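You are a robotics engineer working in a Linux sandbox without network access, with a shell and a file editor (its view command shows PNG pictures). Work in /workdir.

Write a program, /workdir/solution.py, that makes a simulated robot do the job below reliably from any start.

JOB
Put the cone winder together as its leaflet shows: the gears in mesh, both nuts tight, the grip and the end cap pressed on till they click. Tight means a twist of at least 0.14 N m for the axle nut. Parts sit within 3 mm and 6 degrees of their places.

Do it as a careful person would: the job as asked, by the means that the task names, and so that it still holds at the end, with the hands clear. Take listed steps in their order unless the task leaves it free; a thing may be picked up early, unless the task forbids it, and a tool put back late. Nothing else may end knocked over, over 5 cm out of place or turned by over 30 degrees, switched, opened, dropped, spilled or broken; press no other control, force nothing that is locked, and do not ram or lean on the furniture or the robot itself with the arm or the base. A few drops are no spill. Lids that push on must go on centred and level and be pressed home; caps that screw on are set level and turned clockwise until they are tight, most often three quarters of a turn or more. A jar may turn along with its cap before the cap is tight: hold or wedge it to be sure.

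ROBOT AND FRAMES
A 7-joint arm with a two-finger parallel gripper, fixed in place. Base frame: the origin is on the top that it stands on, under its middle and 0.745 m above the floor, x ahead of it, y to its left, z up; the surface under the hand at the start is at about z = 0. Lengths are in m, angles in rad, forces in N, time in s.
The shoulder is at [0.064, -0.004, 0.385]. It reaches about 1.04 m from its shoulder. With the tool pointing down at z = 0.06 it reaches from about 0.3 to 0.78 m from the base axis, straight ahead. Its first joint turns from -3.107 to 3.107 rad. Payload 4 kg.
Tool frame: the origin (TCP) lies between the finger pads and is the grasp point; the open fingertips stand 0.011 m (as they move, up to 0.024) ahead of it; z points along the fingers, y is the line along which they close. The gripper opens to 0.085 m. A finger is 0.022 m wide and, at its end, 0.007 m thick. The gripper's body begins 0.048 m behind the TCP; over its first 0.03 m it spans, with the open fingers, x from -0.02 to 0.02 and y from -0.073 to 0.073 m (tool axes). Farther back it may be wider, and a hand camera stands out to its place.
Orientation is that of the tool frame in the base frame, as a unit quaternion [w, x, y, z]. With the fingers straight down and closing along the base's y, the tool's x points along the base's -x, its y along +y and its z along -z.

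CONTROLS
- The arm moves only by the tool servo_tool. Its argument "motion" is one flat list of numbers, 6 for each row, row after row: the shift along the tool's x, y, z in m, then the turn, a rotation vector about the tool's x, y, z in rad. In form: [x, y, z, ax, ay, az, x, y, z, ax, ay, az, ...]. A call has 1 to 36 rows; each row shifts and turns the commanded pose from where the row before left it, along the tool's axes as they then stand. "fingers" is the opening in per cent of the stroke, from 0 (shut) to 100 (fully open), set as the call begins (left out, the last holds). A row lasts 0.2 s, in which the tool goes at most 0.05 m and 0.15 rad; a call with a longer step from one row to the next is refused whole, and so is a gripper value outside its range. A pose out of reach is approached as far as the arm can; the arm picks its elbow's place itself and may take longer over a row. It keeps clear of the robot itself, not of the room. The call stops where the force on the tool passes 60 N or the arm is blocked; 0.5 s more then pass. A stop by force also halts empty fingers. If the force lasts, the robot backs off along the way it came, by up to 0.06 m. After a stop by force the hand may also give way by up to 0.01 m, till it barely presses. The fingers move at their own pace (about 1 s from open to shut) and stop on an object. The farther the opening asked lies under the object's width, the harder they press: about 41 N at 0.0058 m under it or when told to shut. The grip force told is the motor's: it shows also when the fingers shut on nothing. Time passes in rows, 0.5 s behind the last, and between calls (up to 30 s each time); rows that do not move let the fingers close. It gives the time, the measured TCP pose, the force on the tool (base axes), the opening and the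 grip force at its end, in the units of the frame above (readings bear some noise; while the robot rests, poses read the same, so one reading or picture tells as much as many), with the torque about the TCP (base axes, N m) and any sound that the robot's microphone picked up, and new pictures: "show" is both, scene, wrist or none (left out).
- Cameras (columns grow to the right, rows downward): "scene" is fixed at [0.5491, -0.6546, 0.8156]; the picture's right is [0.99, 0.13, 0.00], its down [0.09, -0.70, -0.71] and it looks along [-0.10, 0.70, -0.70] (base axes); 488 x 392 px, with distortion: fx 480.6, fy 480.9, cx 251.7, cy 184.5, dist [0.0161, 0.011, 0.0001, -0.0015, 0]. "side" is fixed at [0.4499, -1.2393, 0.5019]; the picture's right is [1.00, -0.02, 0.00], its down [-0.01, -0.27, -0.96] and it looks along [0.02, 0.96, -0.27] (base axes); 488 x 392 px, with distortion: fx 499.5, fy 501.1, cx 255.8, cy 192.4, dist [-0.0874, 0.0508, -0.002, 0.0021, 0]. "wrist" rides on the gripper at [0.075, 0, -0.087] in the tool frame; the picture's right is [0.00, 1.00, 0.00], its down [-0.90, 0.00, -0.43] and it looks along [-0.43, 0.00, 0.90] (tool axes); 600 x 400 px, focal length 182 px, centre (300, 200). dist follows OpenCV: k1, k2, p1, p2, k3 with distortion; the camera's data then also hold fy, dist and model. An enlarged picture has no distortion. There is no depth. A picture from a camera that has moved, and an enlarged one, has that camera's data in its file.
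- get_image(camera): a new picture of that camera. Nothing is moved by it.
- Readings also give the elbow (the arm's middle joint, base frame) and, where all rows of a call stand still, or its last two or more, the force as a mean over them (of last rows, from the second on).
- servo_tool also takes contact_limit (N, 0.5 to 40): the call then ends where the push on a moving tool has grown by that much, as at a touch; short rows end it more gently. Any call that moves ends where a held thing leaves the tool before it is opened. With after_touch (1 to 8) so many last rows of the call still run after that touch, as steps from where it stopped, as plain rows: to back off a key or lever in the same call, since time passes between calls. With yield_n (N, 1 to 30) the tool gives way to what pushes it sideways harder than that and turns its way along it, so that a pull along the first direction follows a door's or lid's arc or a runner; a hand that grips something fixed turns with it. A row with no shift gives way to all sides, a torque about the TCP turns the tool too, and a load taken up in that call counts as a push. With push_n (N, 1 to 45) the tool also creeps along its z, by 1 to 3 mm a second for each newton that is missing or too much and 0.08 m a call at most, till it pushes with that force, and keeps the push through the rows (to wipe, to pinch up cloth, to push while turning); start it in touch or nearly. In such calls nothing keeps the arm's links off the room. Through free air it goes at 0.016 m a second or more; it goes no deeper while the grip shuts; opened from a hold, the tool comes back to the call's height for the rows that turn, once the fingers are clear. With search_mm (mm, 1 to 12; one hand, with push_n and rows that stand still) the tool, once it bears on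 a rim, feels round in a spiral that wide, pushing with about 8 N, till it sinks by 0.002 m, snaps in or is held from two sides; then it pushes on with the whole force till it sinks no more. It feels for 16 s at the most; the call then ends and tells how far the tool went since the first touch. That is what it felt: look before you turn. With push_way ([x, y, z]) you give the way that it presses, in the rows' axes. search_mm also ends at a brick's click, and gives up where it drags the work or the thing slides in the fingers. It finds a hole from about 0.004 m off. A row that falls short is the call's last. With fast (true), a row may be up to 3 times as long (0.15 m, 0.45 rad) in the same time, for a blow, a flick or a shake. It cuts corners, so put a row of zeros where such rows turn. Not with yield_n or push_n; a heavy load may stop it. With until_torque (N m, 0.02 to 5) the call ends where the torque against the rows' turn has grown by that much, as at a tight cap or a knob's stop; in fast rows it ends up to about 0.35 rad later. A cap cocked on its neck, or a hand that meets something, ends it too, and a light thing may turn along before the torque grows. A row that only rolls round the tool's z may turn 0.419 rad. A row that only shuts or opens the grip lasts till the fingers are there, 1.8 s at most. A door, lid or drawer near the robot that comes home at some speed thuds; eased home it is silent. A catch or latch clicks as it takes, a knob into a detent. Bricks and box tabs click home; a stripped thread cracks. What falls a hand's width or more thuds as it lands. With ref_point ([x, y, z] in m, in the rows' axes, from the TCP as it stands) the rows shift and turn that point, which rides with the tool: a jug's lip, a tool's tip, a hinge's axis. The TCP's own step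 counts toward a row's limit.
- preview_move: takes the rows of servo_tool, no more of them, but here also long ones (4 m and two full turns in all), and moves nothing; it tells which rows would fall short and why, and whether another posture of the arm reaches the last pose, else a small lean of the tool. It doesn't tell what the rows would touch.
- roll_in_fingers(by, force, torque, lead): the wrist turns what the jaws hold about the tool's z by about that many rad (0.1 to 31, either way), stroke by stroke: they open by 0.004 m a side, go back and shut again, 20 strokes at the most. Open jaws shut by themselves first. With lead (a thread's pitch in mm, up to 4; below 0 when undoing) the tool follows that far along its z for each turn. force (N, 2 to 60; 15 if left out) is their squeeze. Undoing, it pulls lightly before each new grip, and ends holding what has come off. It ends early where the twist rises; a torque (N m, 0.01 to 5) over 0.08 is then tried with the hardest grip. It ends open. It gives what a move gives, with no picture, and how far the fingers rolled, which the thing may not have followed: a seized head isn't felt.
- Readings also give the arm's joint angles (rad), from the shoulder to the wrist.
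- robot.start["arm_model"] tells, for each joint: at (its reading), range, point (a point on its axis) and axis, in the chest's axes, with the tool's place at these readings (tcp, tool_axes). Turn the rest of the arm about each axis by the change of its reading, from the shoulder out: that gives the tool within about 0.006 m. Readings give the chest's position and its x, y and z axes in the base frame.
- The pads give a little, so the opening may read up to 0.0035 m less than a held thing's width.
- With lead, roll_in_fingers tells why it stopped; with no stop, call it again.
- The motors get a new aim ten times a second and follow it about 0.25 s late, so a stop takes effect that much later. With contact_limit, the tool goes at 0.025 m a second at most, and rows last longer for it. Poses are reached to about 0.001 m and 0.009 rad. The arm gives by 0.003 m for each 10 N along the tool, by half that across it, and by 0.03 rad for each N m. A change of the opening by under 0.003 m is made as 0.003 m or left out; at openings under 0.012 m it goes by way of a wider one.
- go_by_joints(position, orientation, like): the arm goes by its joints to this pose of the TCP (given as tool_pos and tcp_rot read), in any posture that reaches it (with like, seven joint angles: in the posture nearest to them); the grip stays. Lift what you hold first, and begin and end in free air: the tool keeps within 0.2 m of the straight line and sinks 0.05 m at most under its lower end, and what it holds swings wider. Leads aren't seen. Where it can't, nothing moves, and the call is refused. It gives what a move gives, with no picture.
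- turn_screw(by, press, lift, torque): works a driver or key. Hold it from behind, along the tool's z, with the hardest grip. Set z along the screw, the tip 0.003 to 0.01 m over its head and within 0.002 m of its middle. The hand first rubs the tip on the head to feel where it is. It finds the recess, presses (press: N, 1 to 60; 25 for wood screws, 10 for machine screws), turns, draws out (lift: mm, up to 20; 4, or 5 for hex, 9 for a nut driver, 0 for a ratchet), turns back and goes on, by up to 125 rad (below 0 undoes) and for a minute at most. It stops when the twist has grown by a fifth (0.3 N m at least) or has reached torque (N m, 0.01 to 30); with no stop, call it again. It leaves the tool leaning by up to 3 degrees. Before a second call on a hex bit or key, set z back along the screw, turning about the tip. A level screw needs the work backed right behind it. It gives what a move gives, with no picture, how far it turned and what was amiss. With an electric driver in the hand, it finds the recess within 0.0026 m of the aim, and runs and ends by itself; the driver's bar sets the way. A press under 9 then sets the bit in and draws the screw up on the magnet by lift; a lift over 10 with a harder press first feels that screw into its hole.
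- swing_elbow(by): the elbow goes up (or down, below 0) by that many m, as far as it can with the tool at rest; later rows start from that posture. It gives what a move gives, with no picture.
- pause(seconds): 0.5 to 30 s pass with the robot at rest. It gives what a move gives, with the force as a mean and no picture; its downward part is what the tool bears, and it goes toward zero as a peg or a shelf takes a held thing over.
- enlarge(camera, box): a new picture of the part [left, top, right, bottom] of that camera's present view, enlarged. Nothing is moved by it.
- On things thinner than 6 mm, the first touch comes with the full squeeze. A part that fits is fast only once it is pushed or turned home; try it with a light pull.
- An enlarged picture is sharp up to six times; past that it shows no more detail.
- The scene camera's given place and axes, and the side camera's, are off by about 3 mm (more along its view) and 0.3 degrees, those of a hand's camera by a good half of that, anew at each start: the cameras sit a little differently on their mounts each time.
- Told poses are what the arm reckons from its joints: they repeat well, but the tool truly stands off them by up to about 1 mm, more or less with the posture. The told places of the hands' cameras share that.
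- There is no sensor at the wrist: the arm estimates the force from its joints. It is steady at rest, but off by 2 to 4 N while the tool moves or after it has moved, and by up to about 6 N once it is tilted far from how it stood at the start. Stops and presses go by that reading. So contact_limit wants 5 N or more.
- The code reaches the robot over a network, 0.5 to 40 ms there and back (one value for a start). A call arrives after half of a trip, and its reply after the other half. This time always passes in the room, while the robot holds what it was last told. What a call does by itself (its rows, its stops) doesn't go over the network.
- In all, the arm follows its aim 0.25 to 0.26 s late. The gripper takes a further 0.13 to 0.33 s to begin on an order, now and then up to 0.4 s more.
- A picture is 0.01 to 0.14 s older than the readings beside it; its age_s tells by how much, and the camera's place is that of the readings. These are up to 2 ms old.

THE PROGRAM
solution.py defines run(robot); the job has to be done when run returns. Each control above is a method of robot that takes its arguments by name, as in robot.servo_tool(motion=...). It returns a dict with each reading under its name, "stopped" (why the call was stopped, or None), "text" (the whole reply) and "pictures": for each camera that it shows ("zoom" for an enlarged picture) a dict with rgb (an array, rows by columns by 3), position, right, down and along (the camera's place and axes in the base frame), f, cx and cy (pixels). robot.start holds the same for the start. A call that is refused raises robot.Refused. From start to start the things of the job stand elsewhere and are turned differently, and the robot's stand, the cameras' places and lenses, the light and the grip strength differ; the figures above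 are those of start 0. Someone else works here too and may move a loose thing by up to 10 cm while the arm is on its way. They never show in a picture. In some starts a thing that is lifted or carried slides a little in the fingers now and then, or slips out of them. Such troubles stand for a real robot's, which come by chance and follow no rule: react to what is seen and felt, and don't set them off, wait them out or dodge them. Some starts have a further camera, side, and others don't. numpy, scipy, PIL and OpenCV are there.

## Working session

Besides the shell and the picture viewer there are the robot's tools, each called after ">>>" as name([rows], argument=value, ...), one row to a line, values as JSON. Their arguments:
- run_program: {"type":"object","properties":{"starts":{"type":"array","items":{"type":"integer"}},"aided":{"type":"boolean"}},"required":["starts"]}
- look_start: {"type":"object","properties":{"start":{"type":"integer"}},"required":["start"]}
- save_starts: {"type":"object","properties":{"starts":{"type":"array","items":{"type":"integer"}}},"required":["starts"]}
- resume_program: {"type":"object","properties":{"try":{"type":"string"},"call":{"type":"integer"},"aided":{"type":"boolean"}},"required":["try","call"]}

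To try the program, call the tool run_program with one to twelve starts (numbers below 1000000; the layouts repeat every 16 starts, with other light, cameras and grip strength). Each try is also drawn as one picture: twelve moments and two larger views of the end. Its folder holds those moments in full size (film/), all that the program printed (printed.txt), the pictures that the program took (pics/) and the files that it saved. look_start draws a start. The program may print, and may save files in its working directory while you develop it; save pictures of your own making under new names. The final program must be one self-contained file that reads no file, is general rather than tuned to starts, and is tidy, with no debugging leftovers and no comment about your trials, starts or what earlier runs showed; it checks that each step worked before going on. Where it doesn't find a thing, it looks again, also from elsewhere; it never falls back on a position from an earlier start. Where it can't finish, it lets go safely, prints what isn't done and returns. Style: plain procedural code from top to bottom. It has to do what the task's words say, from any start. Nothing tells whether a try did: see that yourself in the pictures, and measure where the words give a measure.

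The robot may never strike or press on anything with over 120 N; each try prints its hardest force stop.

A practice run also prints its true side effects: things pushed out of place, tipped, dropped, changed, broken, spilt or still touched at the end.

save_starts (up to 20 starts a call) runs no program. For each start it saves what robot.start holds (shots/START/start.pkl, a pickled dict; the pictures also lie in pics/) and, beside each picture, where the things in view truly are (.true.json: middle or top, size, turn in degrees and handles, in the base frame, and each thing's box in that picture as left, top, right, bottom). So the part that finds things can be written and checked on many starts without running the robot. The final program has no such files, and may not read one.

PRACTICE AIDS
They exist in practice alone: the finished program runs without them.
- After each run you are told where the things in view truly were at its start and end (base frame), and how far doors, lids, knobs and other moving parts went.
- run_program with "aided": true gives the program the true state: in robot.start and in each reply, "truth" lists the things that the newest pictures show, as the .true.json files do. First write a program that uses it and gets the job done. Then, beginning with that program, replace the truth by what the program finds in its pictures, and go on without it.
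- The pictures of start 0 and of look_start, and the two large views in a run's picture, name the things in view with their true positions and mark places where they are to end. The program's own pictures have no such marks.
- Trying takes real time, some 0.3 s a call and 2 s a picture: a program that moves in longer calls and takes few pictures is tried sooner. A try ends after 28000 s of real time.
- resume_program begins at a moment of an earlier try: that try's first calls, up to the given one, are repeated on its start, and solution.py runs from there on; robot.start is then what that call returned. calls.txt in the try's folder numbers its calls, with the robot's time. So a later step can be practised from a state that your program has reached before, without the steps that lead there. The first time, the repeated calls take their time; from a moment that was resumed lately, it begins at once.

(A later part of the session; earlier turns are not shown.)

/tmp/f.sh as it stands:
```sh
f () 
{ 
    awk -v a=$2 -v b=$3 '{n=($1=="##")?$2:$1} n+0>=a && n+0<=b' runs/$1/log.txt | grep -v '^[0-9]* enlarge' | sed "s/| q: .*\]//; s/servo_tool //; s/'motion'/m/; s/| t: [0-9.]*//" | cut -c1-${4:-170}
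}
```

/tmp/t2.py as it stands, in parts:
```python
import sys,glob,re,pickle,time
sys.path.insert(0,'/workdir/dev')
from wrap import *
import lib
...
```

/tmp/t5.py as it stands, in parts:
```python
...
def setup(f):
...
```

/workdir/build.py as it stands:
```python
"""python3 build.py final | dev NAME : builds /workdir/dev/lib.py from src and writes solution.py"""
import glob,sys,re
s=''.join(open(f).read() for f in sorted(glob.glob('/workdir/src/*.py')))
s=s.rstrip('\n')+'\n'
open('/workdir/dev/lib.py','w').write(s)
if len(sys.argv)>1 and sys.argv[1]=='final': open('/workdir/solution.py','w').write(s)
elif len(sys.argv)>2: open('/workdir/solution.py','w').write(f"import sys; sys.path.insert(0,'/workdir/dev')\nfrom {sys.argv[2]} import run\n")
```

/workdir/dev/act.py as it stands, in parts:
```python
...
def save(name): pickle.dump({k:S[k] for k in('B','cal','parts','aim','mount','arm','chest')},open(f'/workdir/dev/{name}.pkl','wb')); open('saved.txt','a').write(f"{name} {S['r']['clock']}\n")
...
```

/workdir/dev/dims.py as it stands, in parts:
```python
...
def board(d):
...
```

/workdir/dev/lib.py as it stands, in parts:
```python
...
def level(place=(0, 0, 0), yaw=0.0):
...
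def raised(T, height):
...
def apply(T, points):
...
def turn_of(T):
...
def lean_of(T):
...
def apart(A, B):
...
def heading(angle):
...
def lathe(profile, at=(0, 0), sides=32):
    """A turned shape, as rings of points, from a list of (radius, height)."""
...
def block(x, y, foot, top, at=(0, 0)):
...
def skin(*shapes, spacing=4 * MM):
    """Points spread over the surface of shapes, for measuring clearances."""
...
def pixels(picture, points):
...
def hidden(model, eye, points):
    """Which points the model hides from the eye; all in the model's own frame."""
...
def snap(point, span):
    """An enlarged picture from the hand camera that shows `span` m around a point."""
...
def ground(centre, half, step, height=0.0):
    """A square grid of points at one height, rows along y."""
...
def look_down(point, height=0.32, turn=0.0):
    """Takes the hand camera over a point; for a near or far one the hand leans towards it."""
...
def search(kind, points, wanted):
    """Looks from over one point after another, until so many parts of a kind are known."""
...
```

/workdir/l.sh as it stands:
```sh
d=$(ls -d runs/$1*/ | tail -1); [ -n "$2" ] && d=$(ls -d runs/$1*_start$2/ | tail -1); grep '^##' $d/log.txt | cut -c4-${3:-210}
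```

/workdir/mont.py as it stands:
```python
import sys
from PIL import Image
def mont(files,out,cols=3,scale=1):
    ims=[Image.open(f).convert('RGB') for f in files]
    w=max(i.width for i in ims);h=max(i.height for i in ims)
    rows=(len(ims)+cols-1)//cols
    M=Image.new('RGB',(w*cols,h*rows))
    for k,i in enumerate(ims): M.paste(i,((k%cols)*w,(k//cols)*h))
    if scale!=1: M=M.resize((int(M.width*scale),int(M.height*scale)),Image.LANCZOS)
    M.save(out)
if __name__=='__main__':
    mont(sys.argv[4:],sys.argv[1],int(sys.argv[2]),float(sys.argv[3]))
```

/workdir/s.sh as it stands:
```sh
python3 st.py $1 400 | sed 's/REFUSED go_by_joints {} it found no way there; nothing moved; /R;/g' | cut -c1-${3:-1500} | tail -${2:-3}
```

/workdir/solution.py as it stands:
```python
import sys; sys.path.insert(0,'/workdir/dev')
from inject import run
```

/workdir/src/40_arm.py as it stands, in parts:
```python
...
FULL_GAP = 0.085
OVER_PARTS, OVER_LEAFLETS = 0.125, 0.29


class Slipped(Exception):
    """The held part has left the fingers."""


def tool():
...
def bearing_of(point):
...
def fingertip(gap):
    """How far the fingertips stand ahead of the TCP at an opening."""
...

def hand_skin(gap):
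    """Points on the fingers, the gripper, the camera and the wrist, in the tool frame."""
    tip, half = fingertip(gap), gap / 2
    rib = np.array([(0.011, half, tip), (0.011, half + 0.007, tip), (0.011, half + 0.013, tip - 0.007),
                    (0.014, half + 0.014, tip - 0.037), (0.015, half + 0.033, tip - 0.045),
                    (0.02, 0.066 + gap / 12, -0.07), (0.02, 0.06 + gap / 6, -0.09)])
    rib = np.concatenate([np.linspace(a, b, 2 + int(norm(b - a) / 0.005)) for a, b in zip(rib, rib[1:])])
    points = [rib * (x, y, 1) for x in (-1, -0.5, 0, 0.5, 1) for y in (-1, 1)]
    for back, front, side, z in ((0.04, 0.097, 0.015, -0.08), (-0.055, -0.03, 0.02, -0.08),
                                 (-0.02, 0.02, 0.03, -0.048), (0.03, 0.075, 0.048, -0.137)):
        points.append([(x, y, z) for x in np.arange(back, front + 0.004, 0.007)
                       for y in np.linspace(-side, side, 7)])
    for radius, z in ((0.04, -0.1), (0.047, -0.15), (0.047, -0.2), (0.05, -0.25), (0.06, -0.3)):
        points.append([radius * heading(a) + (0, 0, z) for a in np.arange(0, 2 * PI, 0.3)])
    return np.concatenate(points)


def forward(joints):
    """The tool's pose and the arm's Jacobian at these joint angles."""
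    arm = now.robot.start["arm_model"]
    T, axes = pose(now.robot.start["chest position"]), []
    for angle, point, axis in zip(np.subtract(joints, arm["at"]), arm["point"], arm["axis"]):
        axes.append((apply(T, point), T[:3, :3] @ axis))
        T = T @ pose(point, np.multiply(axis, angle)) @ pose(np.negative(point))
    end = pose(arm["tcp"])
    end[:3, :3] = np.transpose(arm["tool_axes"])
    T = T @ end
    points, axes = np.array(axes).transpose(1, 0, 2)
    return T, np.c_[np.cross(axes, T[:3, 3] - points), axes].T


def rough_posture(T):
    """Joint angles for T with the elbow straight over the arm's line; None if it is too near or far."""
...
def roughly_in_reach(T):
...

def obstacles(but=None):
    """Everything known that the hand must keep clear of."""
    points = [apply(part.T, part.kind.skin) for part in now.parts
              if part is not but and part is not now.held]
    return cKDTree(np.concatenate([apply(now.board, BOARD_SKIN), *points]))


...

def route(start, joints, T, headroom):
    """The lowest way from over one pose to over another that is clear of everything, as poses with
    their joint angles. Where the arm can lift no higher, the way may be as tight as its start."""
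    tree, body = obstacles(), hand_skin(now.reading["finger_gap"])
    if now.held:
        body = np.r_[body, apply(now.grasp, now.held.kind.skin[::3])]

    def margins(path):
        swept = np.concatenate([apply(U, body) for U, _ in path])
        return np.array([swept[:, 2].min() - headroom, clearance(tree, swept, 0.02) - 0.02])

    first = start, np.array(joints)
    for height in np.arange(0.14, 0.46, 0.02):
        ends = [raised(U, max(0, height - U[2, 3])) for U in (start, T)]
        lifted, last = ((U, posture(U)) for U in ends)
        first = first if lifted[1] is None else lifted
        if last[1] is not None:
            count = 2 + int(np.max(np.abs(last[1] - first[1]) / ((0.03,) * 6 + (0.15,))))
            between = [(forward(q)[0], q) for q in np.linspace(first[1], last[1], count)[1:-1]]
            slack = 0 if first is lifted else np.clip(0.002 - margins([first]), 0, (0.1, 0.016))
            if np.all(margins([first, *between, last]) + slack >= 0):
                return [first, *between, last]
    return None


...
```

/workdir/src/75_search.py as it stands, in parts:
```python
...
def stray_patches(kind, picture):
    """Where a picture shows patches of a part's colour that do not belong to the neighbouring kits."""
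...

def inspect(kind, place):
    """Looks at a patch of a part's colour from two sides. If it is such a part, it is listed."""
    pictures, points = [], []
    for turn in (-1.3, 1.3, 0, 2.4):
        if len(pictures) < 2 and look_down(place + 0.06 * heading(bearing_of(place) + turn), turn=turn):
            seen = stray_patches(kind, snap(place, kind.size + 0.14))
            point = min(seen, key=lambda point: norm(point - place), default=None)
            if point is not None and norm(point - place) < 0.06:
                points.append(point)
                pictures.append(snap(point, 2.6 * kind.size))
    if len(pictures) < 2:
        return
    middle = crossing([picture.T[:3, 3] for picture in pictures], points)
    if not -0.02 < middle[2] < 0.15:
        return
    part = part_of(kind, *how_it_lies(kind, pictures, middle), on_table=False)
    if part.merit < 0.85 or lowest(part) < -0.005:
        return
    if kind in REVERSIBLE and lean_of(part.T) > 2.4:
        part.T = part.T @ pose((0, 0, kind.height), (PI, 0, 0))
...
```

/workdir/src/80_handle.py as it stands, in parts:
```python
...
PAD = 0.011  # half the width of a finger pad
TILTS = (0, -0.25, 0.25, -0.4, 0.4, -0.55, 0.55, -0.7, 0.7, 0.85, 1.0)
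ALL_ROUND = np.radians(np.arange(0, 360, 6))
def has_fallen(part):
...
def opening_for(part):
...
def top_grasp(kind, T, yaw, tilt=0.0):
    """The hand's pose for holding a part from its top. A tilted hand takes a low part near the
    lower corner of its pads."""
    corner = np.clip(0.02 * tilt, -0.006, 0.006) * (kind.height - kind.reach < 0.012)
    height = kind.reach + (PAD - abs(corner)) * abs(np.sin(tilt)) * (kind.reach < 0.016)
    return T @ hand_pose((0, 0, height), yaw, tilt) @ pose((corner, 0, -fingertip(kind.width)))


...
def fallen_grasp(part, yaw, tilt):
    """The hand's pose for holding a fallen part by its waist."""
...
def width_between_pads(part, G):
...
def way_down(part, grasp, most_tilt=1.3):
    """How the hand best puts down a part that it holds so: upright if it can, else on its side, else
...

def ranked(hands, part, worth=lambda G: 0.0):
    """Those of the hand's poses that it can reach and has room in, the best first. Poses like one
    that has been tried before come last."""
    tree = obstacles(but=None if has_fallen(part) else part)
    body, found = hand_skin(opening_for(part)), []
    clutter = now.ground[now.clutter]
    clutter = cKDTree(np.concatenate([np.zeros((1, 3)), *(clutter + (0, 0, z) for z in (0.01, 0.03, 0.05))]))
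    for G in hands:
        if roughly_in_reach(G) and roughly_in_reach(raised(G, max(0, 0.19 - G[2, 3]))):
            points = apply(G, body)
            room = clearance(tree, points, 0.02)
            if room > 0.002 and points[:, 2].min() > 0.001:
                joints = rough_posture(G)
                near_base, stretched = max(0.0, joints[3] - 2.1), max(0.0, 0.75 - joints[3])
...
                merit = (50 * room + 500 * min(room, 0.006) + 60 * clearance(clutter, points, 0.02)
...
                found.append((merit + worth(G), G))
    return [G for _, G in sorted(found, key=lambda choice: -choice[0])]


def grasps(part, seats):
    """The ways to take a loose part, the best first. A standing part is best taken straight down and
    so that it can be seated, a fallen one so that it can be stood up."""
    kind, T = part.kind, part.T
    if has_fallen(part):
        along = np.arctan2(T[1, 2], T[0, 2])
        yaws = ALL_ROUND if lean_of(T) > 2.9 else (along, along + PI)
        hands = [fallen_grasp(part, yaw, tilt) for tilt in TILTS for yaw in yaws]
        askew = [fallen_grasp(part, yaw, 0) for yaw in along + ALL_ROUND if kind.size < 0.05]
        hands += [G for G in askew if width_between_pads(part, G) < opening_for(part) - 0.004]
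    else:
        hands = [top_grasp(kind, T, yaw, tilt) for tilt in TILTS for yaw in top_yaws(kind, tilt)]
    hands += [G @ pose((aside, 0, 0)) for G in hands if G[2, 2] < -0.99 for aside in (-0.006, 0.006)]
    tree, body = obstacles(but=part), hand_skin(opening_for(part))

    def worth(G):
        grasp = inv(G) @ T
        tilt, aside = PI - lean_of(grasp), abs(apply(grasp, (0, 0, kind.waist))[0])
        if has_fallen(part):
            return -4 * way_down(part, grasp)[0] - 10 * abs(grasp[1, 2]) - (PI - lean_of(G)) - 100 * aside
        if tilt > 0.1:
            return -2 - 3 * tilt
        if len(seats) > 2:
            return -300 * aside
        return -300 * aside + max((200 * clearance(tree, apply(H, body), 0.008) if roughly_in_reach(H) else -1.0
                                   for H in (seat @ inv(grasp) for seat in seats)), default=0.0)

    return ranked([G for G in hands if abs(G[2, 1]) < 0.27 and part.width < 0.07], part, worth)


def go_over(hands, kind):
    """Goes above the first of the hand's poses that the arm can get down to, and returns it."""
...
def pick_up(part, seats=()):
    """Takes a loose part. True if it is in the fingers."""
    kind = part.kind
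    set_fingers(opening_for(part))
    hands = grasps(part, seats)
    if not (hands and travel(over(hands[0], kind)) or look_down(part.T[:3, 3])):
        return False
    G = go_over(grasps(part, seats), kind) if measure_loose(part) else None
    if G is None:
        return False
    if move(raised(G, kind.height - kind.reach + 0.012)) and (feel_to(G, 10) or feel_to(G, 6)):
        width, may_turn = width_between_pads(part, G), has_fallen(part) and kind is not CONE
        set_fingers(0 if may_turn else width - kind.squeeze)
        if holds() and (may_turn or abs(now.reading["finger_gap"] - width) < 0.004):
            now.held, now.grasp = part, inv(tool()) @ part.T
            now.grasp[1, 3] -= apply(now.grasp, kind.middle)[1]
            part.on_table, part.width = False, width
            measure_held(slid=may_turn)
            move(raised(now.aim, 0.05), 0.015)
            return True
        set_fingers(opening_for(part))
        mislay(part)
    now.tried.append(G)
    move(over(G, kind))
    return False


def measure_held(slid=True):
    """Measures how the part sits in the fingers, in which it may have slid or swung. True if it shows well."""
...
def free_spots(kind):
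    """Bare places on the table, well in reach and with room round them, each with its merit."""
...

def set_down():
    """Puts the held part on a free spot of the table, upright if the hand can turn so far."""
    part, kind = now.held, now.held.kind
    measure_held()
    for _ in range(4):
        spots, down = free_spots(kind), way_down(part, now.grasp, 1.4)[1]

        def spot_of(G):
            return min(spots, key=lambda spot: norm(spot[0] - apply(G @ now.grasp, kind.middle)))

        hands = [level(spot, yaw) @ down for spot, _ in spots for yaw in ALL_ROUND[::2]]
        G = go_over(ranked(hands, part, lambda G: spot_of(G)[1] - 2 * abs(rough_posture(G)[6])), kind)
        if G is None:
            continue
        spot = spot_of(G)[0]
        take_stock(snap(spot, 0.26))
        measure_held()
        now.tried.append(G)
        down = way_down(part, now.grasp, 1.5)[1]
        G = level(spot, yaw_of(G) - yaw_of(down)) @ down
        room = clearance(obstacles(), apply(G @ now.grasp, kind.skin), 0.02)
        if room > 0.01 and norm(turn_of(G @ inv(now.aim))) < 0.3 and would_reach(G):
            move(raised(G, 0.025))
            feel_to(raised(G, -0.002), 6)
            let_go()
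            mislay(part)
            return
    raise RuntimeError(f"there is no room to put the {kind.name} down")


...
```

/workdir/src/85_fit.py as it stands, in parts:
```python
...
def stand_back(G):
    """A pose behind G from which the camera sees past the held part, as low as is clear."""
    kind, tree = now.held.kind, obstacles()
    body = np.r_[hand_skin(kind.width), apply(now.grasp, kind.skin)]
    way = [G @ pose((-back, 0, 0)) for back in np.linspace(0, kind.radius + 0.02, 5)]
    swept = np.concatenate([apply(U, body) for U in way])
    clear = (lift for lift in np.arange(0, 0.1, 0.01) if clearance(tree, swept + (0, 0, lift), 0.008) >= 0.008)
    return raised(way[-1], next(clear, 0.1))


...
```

```bash
cd /workdir && cat > /tmp/t17.py <<'EOF'
import glob,re,collections,sys
D=collections.defaultdict(list)
for f in sorted(sum([glob.glob(f'/workdir/runs/{a}*/log.txt') for a in sys.argv[1:]],[])):
    L=[l for l in open(f) if l.startswith('##')]; tilt=None
    for i,l in enumerate(L):
        m=re.search(r'go_over \[\d+\] (.*?) -> T.* lean (\S+)',l)
        if m: tilt=round((180-float(m.group(2)))/57.3,2); kind=m.group(1); j=i
        if re.search(r'measure_held',l) and tilt is not None and i==j+1 and any('measure_loose' in x or 'measure_part' in x for x in L[j-2:j]):
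            lying=not re.search(r'lean 0.0',L[j-1]); out='ok'
            for k in range(i+1,min(i+14,len(L))):
                if 'LOST' in L[k]:
                    out='inj' if k+1<len(L) and 'DROPPED' in L[k+1] else 'LOST'; break
                if 'set_down' in L[k] or 'lower_on' in L[k]: break
            if out!='inj': D[(kind if kind in('collar','end cap','nut') else 'other',lying,'tilt' if tilt>.3 else 'str')].append((out,f[14:17]+'_'+f.split('start')[1].split('/')[0],tilt))
for k,v in sorted(D.items()): print(k,len(v),[x[1:] for x in v if x[0]=='LOST'][:8],[x[2] for x in v] if k[2]=='tilt' and k[0]!='other' else '')
EOF
python3 /tmp/t17.py 029 030 031 032; . /tmp/f.sh; f 032_start173 555 566 200;  f 032_start173 893 906 200
```

```text
('collar', False, 'str') 53 [('029_132', 0.0), ('029_136', 0.0), ('029_141', 0.0), ('031_148', 0.0), ('031_148', 0.0)] 
('collar', False, 'tilt') 1 [] [0.4]
('collar', True, 'str') 27 [] 
('collar', True, 'tilt') 4 [] [1.0, 0.7, 0.7, 0.7]
('end cap', False, 'str') 13 [('032_172', 0.0)] 
('end cap', False, 'tilt') 1 [('032_168', 0.7)] [0.7]
('end cap', True, 'str') 1 [] 
('end cap', True, 'tilt') 1 [] [0.55]
('nut', False, 'str') 35 [('032_173', 0.0)] 
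('nut', False, 'tilt') 2 [('031_156', 0.4)] [0.4, 0.4]
('nut', True, 'str') 1 [] 
('nut', True, 'tilt') 1 [] [0.46]
('other', False, 'str') 109 [('029_140', 0.0), ('032_173', 0.0)] 
('other', False, 'tilt') 5 [] 
('other', True, 'str') 38 [] 
('other', True, 'tilt') 19 [('032_164', 1.0)] 
555 go_by_joints {} t: 1220.5 | p: [0.7087, 0.4597, 0.1797] | F: [0.3, -1.8, -0.1] | gap: 0.0488 | grip: 0.0 
556 {m: 2} t: 1221.6 | p: [0.7085, 0.4597, 0.1497] | F: [1.8, -2.4, -1.5] | gap: 0.0488 | grip: 0.1 
## 558 1222 measure_loose spindle -> True T[705.8, 408.7, 30.0] yaw 88.3 lean 99.7 TRUE-d [-0.4, 0.4, -1.6] yaw 25.0 tilt 100 dbg 69
559 go_by_joints {} t: 1225.4 | p: [0.7085, 0.4595, 0.1496] | F: [1.8, -2.4, -1.7] | gap: 0.0488 | grip: 0.0 
560 {m: 2} t: 1226.3 | p: [0.7084, 0.4595, 0.1495] | F: [1.8, -2.4, -1.6] | gap: 0.0488 | grip: 0.1 
561 preview_move {m: 1} every row is in reach
## 561 1226 go_over [6] spindle -> T[708.5, 460.1, 34.6] yaw -93.0 lean 148.5
562 {m: 4} t: 1227.7 | p: [0.7082, 0.4597, 0.0859] | F: [0.4, -0.9, -0.9] | gap: 0.0488 | grip: 0.1 
563 {m: 14, 'contact_limit': 10} t: 1231.2 | p: [0.7123, 0.4606, 0.0431] | F: [0.6, -3.1, 0.2] | gap: 0.0488 | grip: 0.1  | stopped in row 14: the force on the tool changed by as much as was asked; th
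564 {m: 4, 'contact_limit': 6} t: 1232.5 | p: [0.7122, 0.4606, 0.0428] | F: [0.2, -3.3, 0.6] | gap: 0.0488 | grip: 0.0  | stopped in row 4: the force on the tool changed by as much as was asked; the c
565 {m: 5} t: 1234.0 | p: [0.7054, 0.4593, 0.1496] | F: [0.8, -2.4, -1.2] | gap: 0.0488 | grip: 0.1 
## 565 1234 pick_up spindle [14] -> False
## 565 1234 find spindle -> spindle T[705.8, 408.7, 30.0] yaw 88.3 lean 99.7
566 {m: 2} t: 1235.2 | p: [0.705, 0.4587, 0.1801] | F: [0.4, -1.7, 0.3] | gap: 0.0488 | grip: 0.1 
893 {m: 5} t: 1773.3 | p: [0.7017, 0.4586, 0.0838] | F: [1.2, -2.7, -2.1] | gap: 0.0372 | grip: 41.6 
## 893 1773 pick_up spindle [14] -> True
## 894 1773 measure_held -> True score 0.78 grasp [45.7, -0.2, -22.2] d [0.2, 0.1, -0.0] [-0.0, -0.1, -0.1] TRUE-d [-0.7, 0.1, -0.1] yaw 24.0 tilt 100 dbg 106
895 {m: 6} t: 1776.5 | p: [0.7013, 0.4581, 0.22] | F: [0.2, -1.7, -2.5] | gap: 0.0356 | grip: 42.5 
896 go_by_joints {} t: 1783.2 | p: [0.5023, 0.174, 0.2204] | F: [-1.9, 0.4, -1.3] | gap: 0.0356 | grip: 42.0 
897 {m: 4} t: 1784.5 | p: [0.5024, 0.1738, 0.1504] | F: [-0.4, -0.1, 0.5] | gap: 0.0356 | grip: 41.8 
898 preview_move {m: 1} every row is in reach
## 898 1784 go_over [232] spindle -> T[502.6, 173.9, 40.8] yaw -156.2 lean 138.4
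## 900 1784 measure_held -> False score 0.21 grasp [45.7, -0.2, -22.2] d [0.0, 0.0, 0.0] [0.0, 0.0, -0.0] TRUE-d [3.3, 1.4, -3.6] yaw 115.0 tilt 90 dbg 107
901 preview_move {m: 1} every row is in reach
902 {m: 4} t: 1787.4 | p: [0.5029, 0.1733, 0.066] | F: [-1.8, -1.0, 0.0] | gap: 0.0344 | grip: 38.2 
903 {m: 8, 'contact_limit': 6} t: 1789.5 | p: [0.5032, 0.1735, 0.0435] | F: [-1.4, -0.5, -1.3] | gap: 0.0344 | grip: 37.3  | stopped in row 8: the force on the tool changed by as much as was asked; th
904 {m: 1, 'fingers': 61.22174160290914} t: 1790.6 | p: [0.5032, 0.1735, 0.0435] | F: [-1.3, -0.5, -0.6] | gap: 0.0516 | grip: 0.0 
905 {m: 5} t: 1792.3 | p: [0.5029, 0.1733, 0.1507] | F: [-1.8, 0.7, -0.9] | gap: 0.0516 | grip: 0.1 
## 905 1792 mislay spindle -> None
## 905 1792 set_down -> None
906 {m: 4} t: 1793.7 | p: [0.5027, 0.1727, 0.2402] | F: [-2.1, 0.4, 0.4] | gap: 0.0516 | grip: 0.0 
```

```bash
cd /workdir && cat /tmp/reg.txt; ./l.sh 032 168 200 | awk '$1>=793 && $1<=816' | cut -c1-180 | grep -E 'lies|loose'; python3 mont.py /tmp/m.png 3 0.8 runs/032_start168/dbg_099.jpg runs/032_start168/dbg_100.jpg runs/032_start168/dbg_103.jpg
```

```text
793 1606 how_it_lies end cap [2] [511.5, -665.3, 46.2] -> ('T[507.0, -658.5, 29.4] yaw 43.7 lean 125.4', 0.5795) low 15.5 TRUE-d [6.3, -4.0, -16.8] yaw 29.0 tilt 87 dbg 100
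801 1628 how_it_lies end cap [2] [529.3, -834.3, 6.0] -> ('T[513.9, -864.5, 37.9] yaw 12.5 lean 68.7', 0.4369) low 29.6 TRUE-d [-2.6, 204.3, -31.2] yaw 29.0 tilt 87 dbg 101
809 1651 how_it_lies end cap [2] [333.2, -705.9, -11.6] -> ('T[335.9, -697.2, 51.0] yaw 90.4 lean 98.6', 0.4366) low 40.5 TRUE-d [181.2, 32.0, -41.1] yaw 29.0 tilt 87 dbg 102
815 1666 measure_loose end cap -> True T[517.2, -660.5, 0.0] yaw -0.0 lean 0.0 TRUE-d [-0.2, 1.5, 2.7] yaw 29.0 tilt 87 dbg 103
```

View /tmp/m.png

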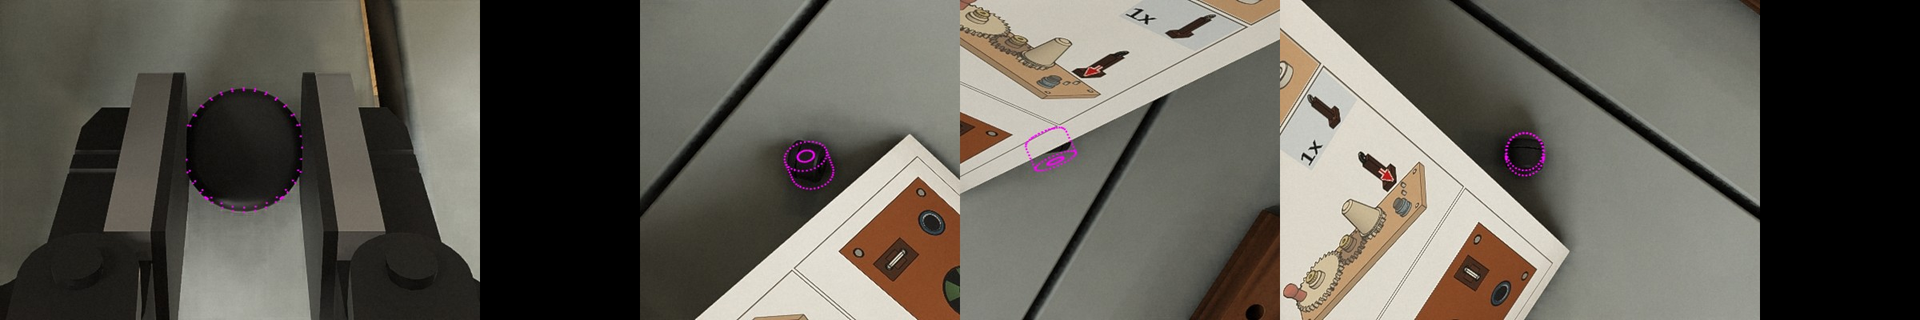

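```bash
cd /workdir && python3 - <<'EOF'
def sub(f,a,b):
    s=open(f).read(); assert s.count(a)==1,(f,a[:60],s.count(a)); open(f,'w').write(s.replace(a,b))
def cut(f,a,b,new):
    s=open(f).read(); i=s.index(a); j=s.index(b,i); open(f,'w').write(s[:i]+new+s[j:])
A='src/40_arm.py'; H='src/80_handle.py'
sub(A,'''OVER_PARTS, OVER_LEAFLETS = 0.125, 0.29
''','''OVER_PARTS, OVER_LEAFLETS = 0.125, 0.29
HAND_SKIN = np.r_[  # the gripper's body, the camera with its bracket, and the wrist, in the tool frame
    skin(block(20, 30, -100, -48), block(28.5, 15, -100, -80, (68.5, 0)), block(12.5, 20, -100, -80, (-42.5, 0)),
         spacing=8 * MM),
    skin(block(22.5, 48, -150, -137, (52.5, 0)), lathe([(60, -300), (50, -250), (47, -200), (47, -150), (40, -100)]),
         spacing=14 * MM)]
''')
cut(A,'def hand_skin(','def forward(','''def hand_skin(gap):
    """Points on the hand and its fingers at an opening, in the tool frame."""
    tip, half = fingertip(gap), gap / 2
    rib = np.array([(0.011, half, tip), (0.011, half + 0.007, tip), (0.011, half + 0.013, tip - 0.007),
                    (0.014, half + 0.014, tip - 0.037), (0.015, half + 0.033, tip - 0.045),
                    (0.02, 0.066 + gap / 12, -0.07), (0.02, 0.06 + gap / 6, -0.09)])
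    rib = np.concatenate([np.linspace(a, b, 2 + int(norm(b - a) / 0.005)) for a, b in zip(rib, rib[1:])])
    return np.concatenate([HAND_SKIN, *(rib * (x, y, 1) for x in (-1, -0.5, 0, 0.5, 1) for y in (-1, 1))])


''')
cut(A,'def obstacles(','def route(','''def cells_of(points):
    """The cells that points lie in, on a map of 2 mm cells round the board."""
    return tuple(np.moveaxis(np.clip((points - now.board[:3, 3])[..., :2] / 0.002 + 300, 0, 599), -1, 0).astype(int))


def obstacles(but=None):
    """Everything known that the hand must keep clear of, as a tree of points and a map of heights."""
    parts = [apply(part.T, part.kind.skin) for part in now.parts if part is not but and part is not now.held]
    points, heights = np.concatenate([apply(now.board, BOARD_SKIN), *parts]), np.zeros((600, 600))
    np.maximum.at(heights, cells_of(points), points[:, 2])
    return cKDTree(points), cv2.morphologyEx(heights, cv2.MORPH_CLOSE, np.ones((4, 4)))


def gaps(things, points, enough):
    """How far points are, up to `enough`, from obstacles and the leaflet, with all that lies under
    them, and from the wall behind the leaflet."""
    tree, heights = things
    x, y, z = np.moveaxis(apply(inv(now.leaflet), points), -1, 0)
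    over_leaflet = np.maximum(z * np.sin(LEAFLET_LEAN) - y * np.cos(LEAFLET_LEAN), z - 0.267)
    leaflet = norm(np.maximum(0, [np.abs(x) - 0.21, over_leaflet]), axis=0)
    nearest = tree.query(points, distance_upper_bound=enough)[0]
    nearest[(points[..., 2] < heights[cells_of(points)]) & (points[..., 2] > 0)] = 0
    return np.clip(np.min([nearest, leaflet, 0.195 - y], 0), 0, enough)


def clearance(things, points, enough):
    return gaps(things, points, enough).min()


''')
cut(H,'def ranked(','def grasps(','''def rating_for(part):
    """A function that rates a pose of the hand by the room it has and by the arm's ease; -inf if it
    can't be used. Poses like one that has been tried before rate low."""
    things, body = obstacles(but=None if has_fallen(part) else part), hand_skin(opening_for(part))
    clutter = now.ground[now.clutter]
    clutter = cKDTree(np.concatenate([np.zeros((1, 3)), *(clutter + (0, 0, z) for z in (0.01, 0.03, 0.05))]))

    def rating(G):
        if not (roughly_in_reach(G) and roughly_in_reach(raised(G, max(0, 0.19 - G[2, 3])))):
            return -np.inf
        points = apply(G, body)
        room = clearance(things, points, 0.02) if points[:, 2].min() > 0.001 else 0
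        if room < 0.002:
            return -np.inf
        joints = rough_posture(G)
        near_base, stretched = max(0.0, joints[3] - 2.1), max(0.0, 0.75 - joints[3])
        from_clutter = clutter.query(points[points[:, 2] < 0.07], distance_upper_bound=0.02)[0].min(initial=0.02)
        repeats = sum(apart(G, F) < 0.02 and norm(turn_of(G @ inv(F))) < 0.3 for F in now.tried)
        return (50 * room + 500 * min(room, 0.006) + 60 * from_clutter
                - (0.15 + 3 * near_base) * abs(joints[6]) - 4 * (near_base + stretched + repeats))

    return rating


def ranked(hands, part, worth=lambda G: 0.0):
    """Those of the hand's poses that can be used, the best first."""
    rated = [(merit + worth(G), G) for merit, G in zip(map(rating_for(part), hands), hands) if merit > -np.inf]
    return [G for _, G in sorted(rated, key=lambda choice: -choice[0])]


def fallen_grasps(part):
    """The hand's poses that close squarely across a fallen part."""
    along = np.arctan2(part.T[1, 2], part.T[0, 2])
    yaws = ALL_ROUND if lean_of(part.T) > 2.9 else (along, along + PI)
    return [fallen_grasp(part, yaw, tilt) for tilt in TILTS for yaw in yaws]


''')
cut(H,'''        along = np.arctan2(T[1, 2], T[0, 2])''','''    else:
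        hands = [top_grasp''','''        askew = [fallen_grasp(part, yaw, tilt) for tilt in TILTS[:5] for yaw in ALL_ROUND if kind.size < 0.05]
        hands = fallen_grasps(part) + [G for G in askew if width_between_pads(part, G) < opening_for(part) - 0.004]
''')
sub(H,'''    corner = np.clip(0.02 * tilt, -0.006, 0.006) * (kind.height - kind.reach < 0.012)
    height = kind.reach + (PAD - abs(corner)) * abs(np.sin(tilt)) * (kind.reach < 0.016)
''','''    corner = np.clip(0.02 * tilt, -0.009, 0.009) * (kind.height - kind.reach < 0.012)
    height = kind.reach - abs(corner) / 9 + (PAD - abs(corner)) * abs(np.sin(tilt)) * (kind.reach < 0.016)
''')
cut(H,'def set_down(','''        if G is None:
            continue
        spot =''','''def next_grasps(part, cost, down):
    """For a part that the hand's pose `down` leaves lying, the grasps that would get it further upright."""
    lying = SimpleNamespace(kind=part.kind, T=down @ now.grasp, width=part.width)
    return [G for G in fallen_grasps(lying) if way_down(lying, inv(G) @ lying.T)[0] < cost] if cost else []


def set_down():
    """Puts the held part on a free spot of the table: upright if the hand can turn so far, else so
    that it can be stood up next time."""
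    part, kind = now.held, now.held.kind
    measure_held()
    for _ in range(4):
        cost, down = way_down(part, now.grasp, 1.4)
        spots, better, rating = free_spots(kind), next_grasps(part, cost, down), rating_for(part)

        def spot_of(G):
            return min(spots, key=lambda spot: norm(spot[0] - apply(G @ now.grasp, kind.middle)))

        def worth(G):
            prospect = max([-10, *(rating(G @ inv(down) @ H) for H in better[:12])])
            return spot_of(G)[1] - 2 * abs(rough_posture(G)[6]) + 2 * prospect

        hands = [level(spot, yaw) @ down for spot, _ in spots for yaw in ALL_ROUND[::2]]
        G = go_over(ranked(hands, part, worth), kind)
''')
for f in (A,H,'src/85_fit.py'):
    s=open(f).read().replace('tree, body = obstacles','things, body = obstacles').replace('clearance(tree,','clearance(things,').replace('kind, tree = now.held.kind, obstacles()','kind, things = now.held.kind, obstacles()'); open(f,'w').write(s)
cut('src/75_search.py','''    for turn in (-1.3, 1.3, 0, 2.4):''','''    if len(pictures) < 2:
        return''','''    for turn in (-1.3, 1.3, 0, 2.4, -2.4):
        if len(pictures) < 2 and look_down(place + 0.06 * heading(bearing_of(place) + turn), turn=turn):
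            picture = snap(place, kind.size + 0.14)
            point = min(stray_patches(kind, picture), key=lambda point: norm(point - place), default=None)
            if point is not None and norm(point - place) < 0.06 and not behind_leaflet(picture, place):
                points.append(point)
                pictures.append(snap(point, 2.6 * kind.size))
''')
sub('src/75_search.py','def inspect(','''def behind_leaflet(picture, place):
    eye, place = apply(inv(now.leaflet), [picture.T[:3, 3], place])
    return place[1] > 0 and hidden(LEAFLET_MODEL, eye, place + [(-0.008, 0, 0), (0.008, 0, 0)]).any()


def inspect(''')
EOF
cat /tmp/reg.txt
```

```text
(no output)
```

```bash
cd /workdir && python3 build.py dev inject; ./s.sh 032_start172 2 2600 | head -1; python3 -c "
import sys; sys.path.insert(0,'dev'); import lib; print(len(lib.HAND_SKIN), len(lib.hand_skin(.03)))"
```

```text
  DROPPED end cap [109, 34, 133] to ([55, -98, 9], 88); 789:lies(end) lean 0.0 m 1.02 [0.0, -0.2, 3.1] tilt 87 #91; 801:measure_held(end ca)=F; 809:measure_held(end ca)=F; 809:lower_on(end ca)=F; 810:measure_held(end ca)=F; 816:held(end ca) 0.46 (-0.9, 0.8, -6.9) (0.0, -28.4, -0.0); 828:set_down; 840:lies(end) lean 0.0 m 1.01 [-0.6, 0.3, 2.8] tilt 87 #98; 845:measure_loose(end ca)=F; 845:pick_up(end ca)=F; 857:lies(end) lean 0.0 m 1.03 [-0.8, 0.2, 2.5] tilt 87 #100; 862:measure_loose(end ca)=F; 862:pick_up(end ca)=F; 874:lies(end) lean 0.0 m 1.05 [-0.7, -0.0, 2.7] tilt 87 #102; 879:measure_loose(end ca)=F; 879:pick_up(end ca)=F; 879:make_room; 891:lies(end) lean 16.9 m 1.09 [0.4, 0.6, 2.8] tilt 87 #104; 905:pick_up(end ca)=F; 917:lies(end) lean 0.0 m 1.07 [0.2, 0.1, 3.0] tilt 90 #106; 922:measure_loose(end ca)=F; 922:pick_up(end ca)=F; 934:lies(end) lean 0.0 m 1.08 [0.0, -0.0, 3.0] tilt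 90 #108; 939:measure_loose(end ca)=F; 939:pick_up(end ca)=F; 939:make_room; 951:lies(end) lean 15.8 m 1.22 [-0.2, 0.2, -0.3] tilt 90 #110; 964:measure_held(end ca)=F; 972:measure_held(end ca)=F; 972:lower_on(end ca)=F; 973:measure_held(end ca)=F; 979:measure_held(end ca)=F; 984:set_down; 996:lies(end) lean 96.1 m 1.30 [0.6, 0.1, 0.2] tilt 87 #116; 1012:held(end ca) 0.8 (0.1, 0.2, -0.5) (-0.0, 3.1, 0.0); 1024:set_down; 1038:lies(end) lean 0.0 m 1.41 [-0.0, 0.1, -0.1] tilt 180 #121; 1063:search(end ca); 1064:lower_on(end ca)=F; 1076:set_down; 1088:lies(end) lean 0.0 m 1.42  None #128; 1113:search(end ca); 1114:lower_on(end ca)=F; 1126:set_down; 1138:lies(end) lean 0.0 m 1.42  None #135; 1153:LOST; 1166:lies(end) lean 0.0 m 1.42 [0.2, 0.4, 0.9] tilt 0 #138; 1222:held(yarn g) 0.65 (0.3, -0.1, 3.9) (0.1, 0.3, 0.2); 1244:LOST; 
794 1174
```

```bash
cd /workdir && cat > /tmp/t18.py <<'EOF'
import sys; sys.path.insert(0,'/tmp')
from t5 import *
rows=[]
for f in sys.argv[1:]:
    kind,pics,mid,t=setup('/workdir/runs/'+f+'.pkl'); ims=[]
    for p in pics:
        u=np.int32(np.clip(pixels(p,mid),60,(540,340))); c=p.rgb[u[1]-60:u[1]+60,u[0]-60:u[0]+60]
        ims.append(cv2.resize(np.uint8(np.clip(np.log(c+4.)*70-90,0,255)),None,fx=2,fy=2,interpolation=cv2.INTER_CUBIC))
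    rows.append(np.vstack(ims))
Image.fromarray(np.hstack(rows)).save('/tmp/m.png')
EOF
python3 /tmp/t18.py 032_start172/lie_091 032_start172/lie_098 032_start172/lie_106 032_start172/lie_116 032_start172/lie_121 032_start172/lie_128 032_start172/lie_138 031_start150/lie_094
```

```text
(no output)
```

View /tmp/m.png

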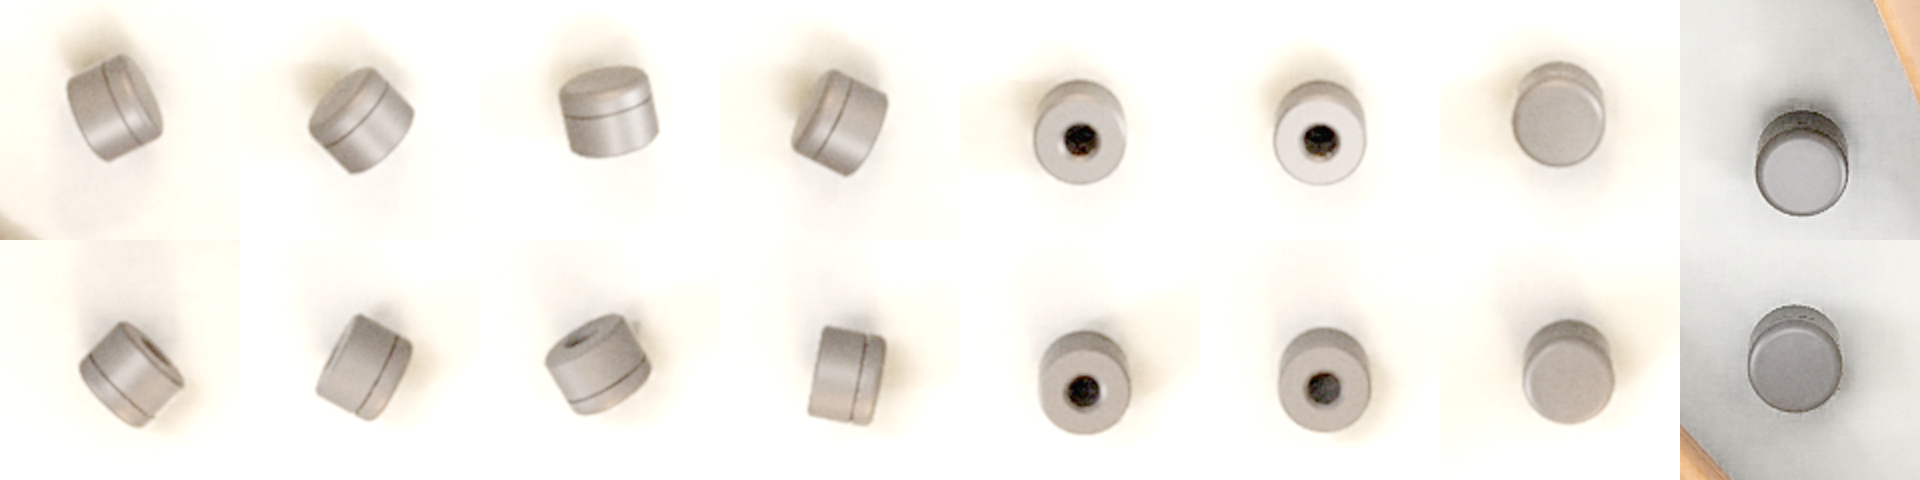

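```bash
cat /tmp/reg.txt; ps aux | grep python | head; cd /workdir; wc -l src/*.py; ls; ls runs 2>/dev/null | tail -5
```

```text
agent     7822  0.0  0.0   4320  2676 ?        S    09:32   0:00 grep python
  150 src/10_geometry.py
   87 src/20_kit.py
  129 src/30_match.py
  233 src/40_arm.py
   59 src/50_camera.py
   85 src/60_board.py
  212 src/70_find.py
  165 src/75_search.py
  295 src/80_handle.py
  195 src/85_fit.py
   60 src/90_run.py
 1670 total
build.py
dev
l.sh
mont.py
p.sh
pics
runs
s.sh
shots
solution.py
src
src_v1
st.py
start0
tr.py
032_start164
032_start165
032_start168
032_start172
032_start173
```

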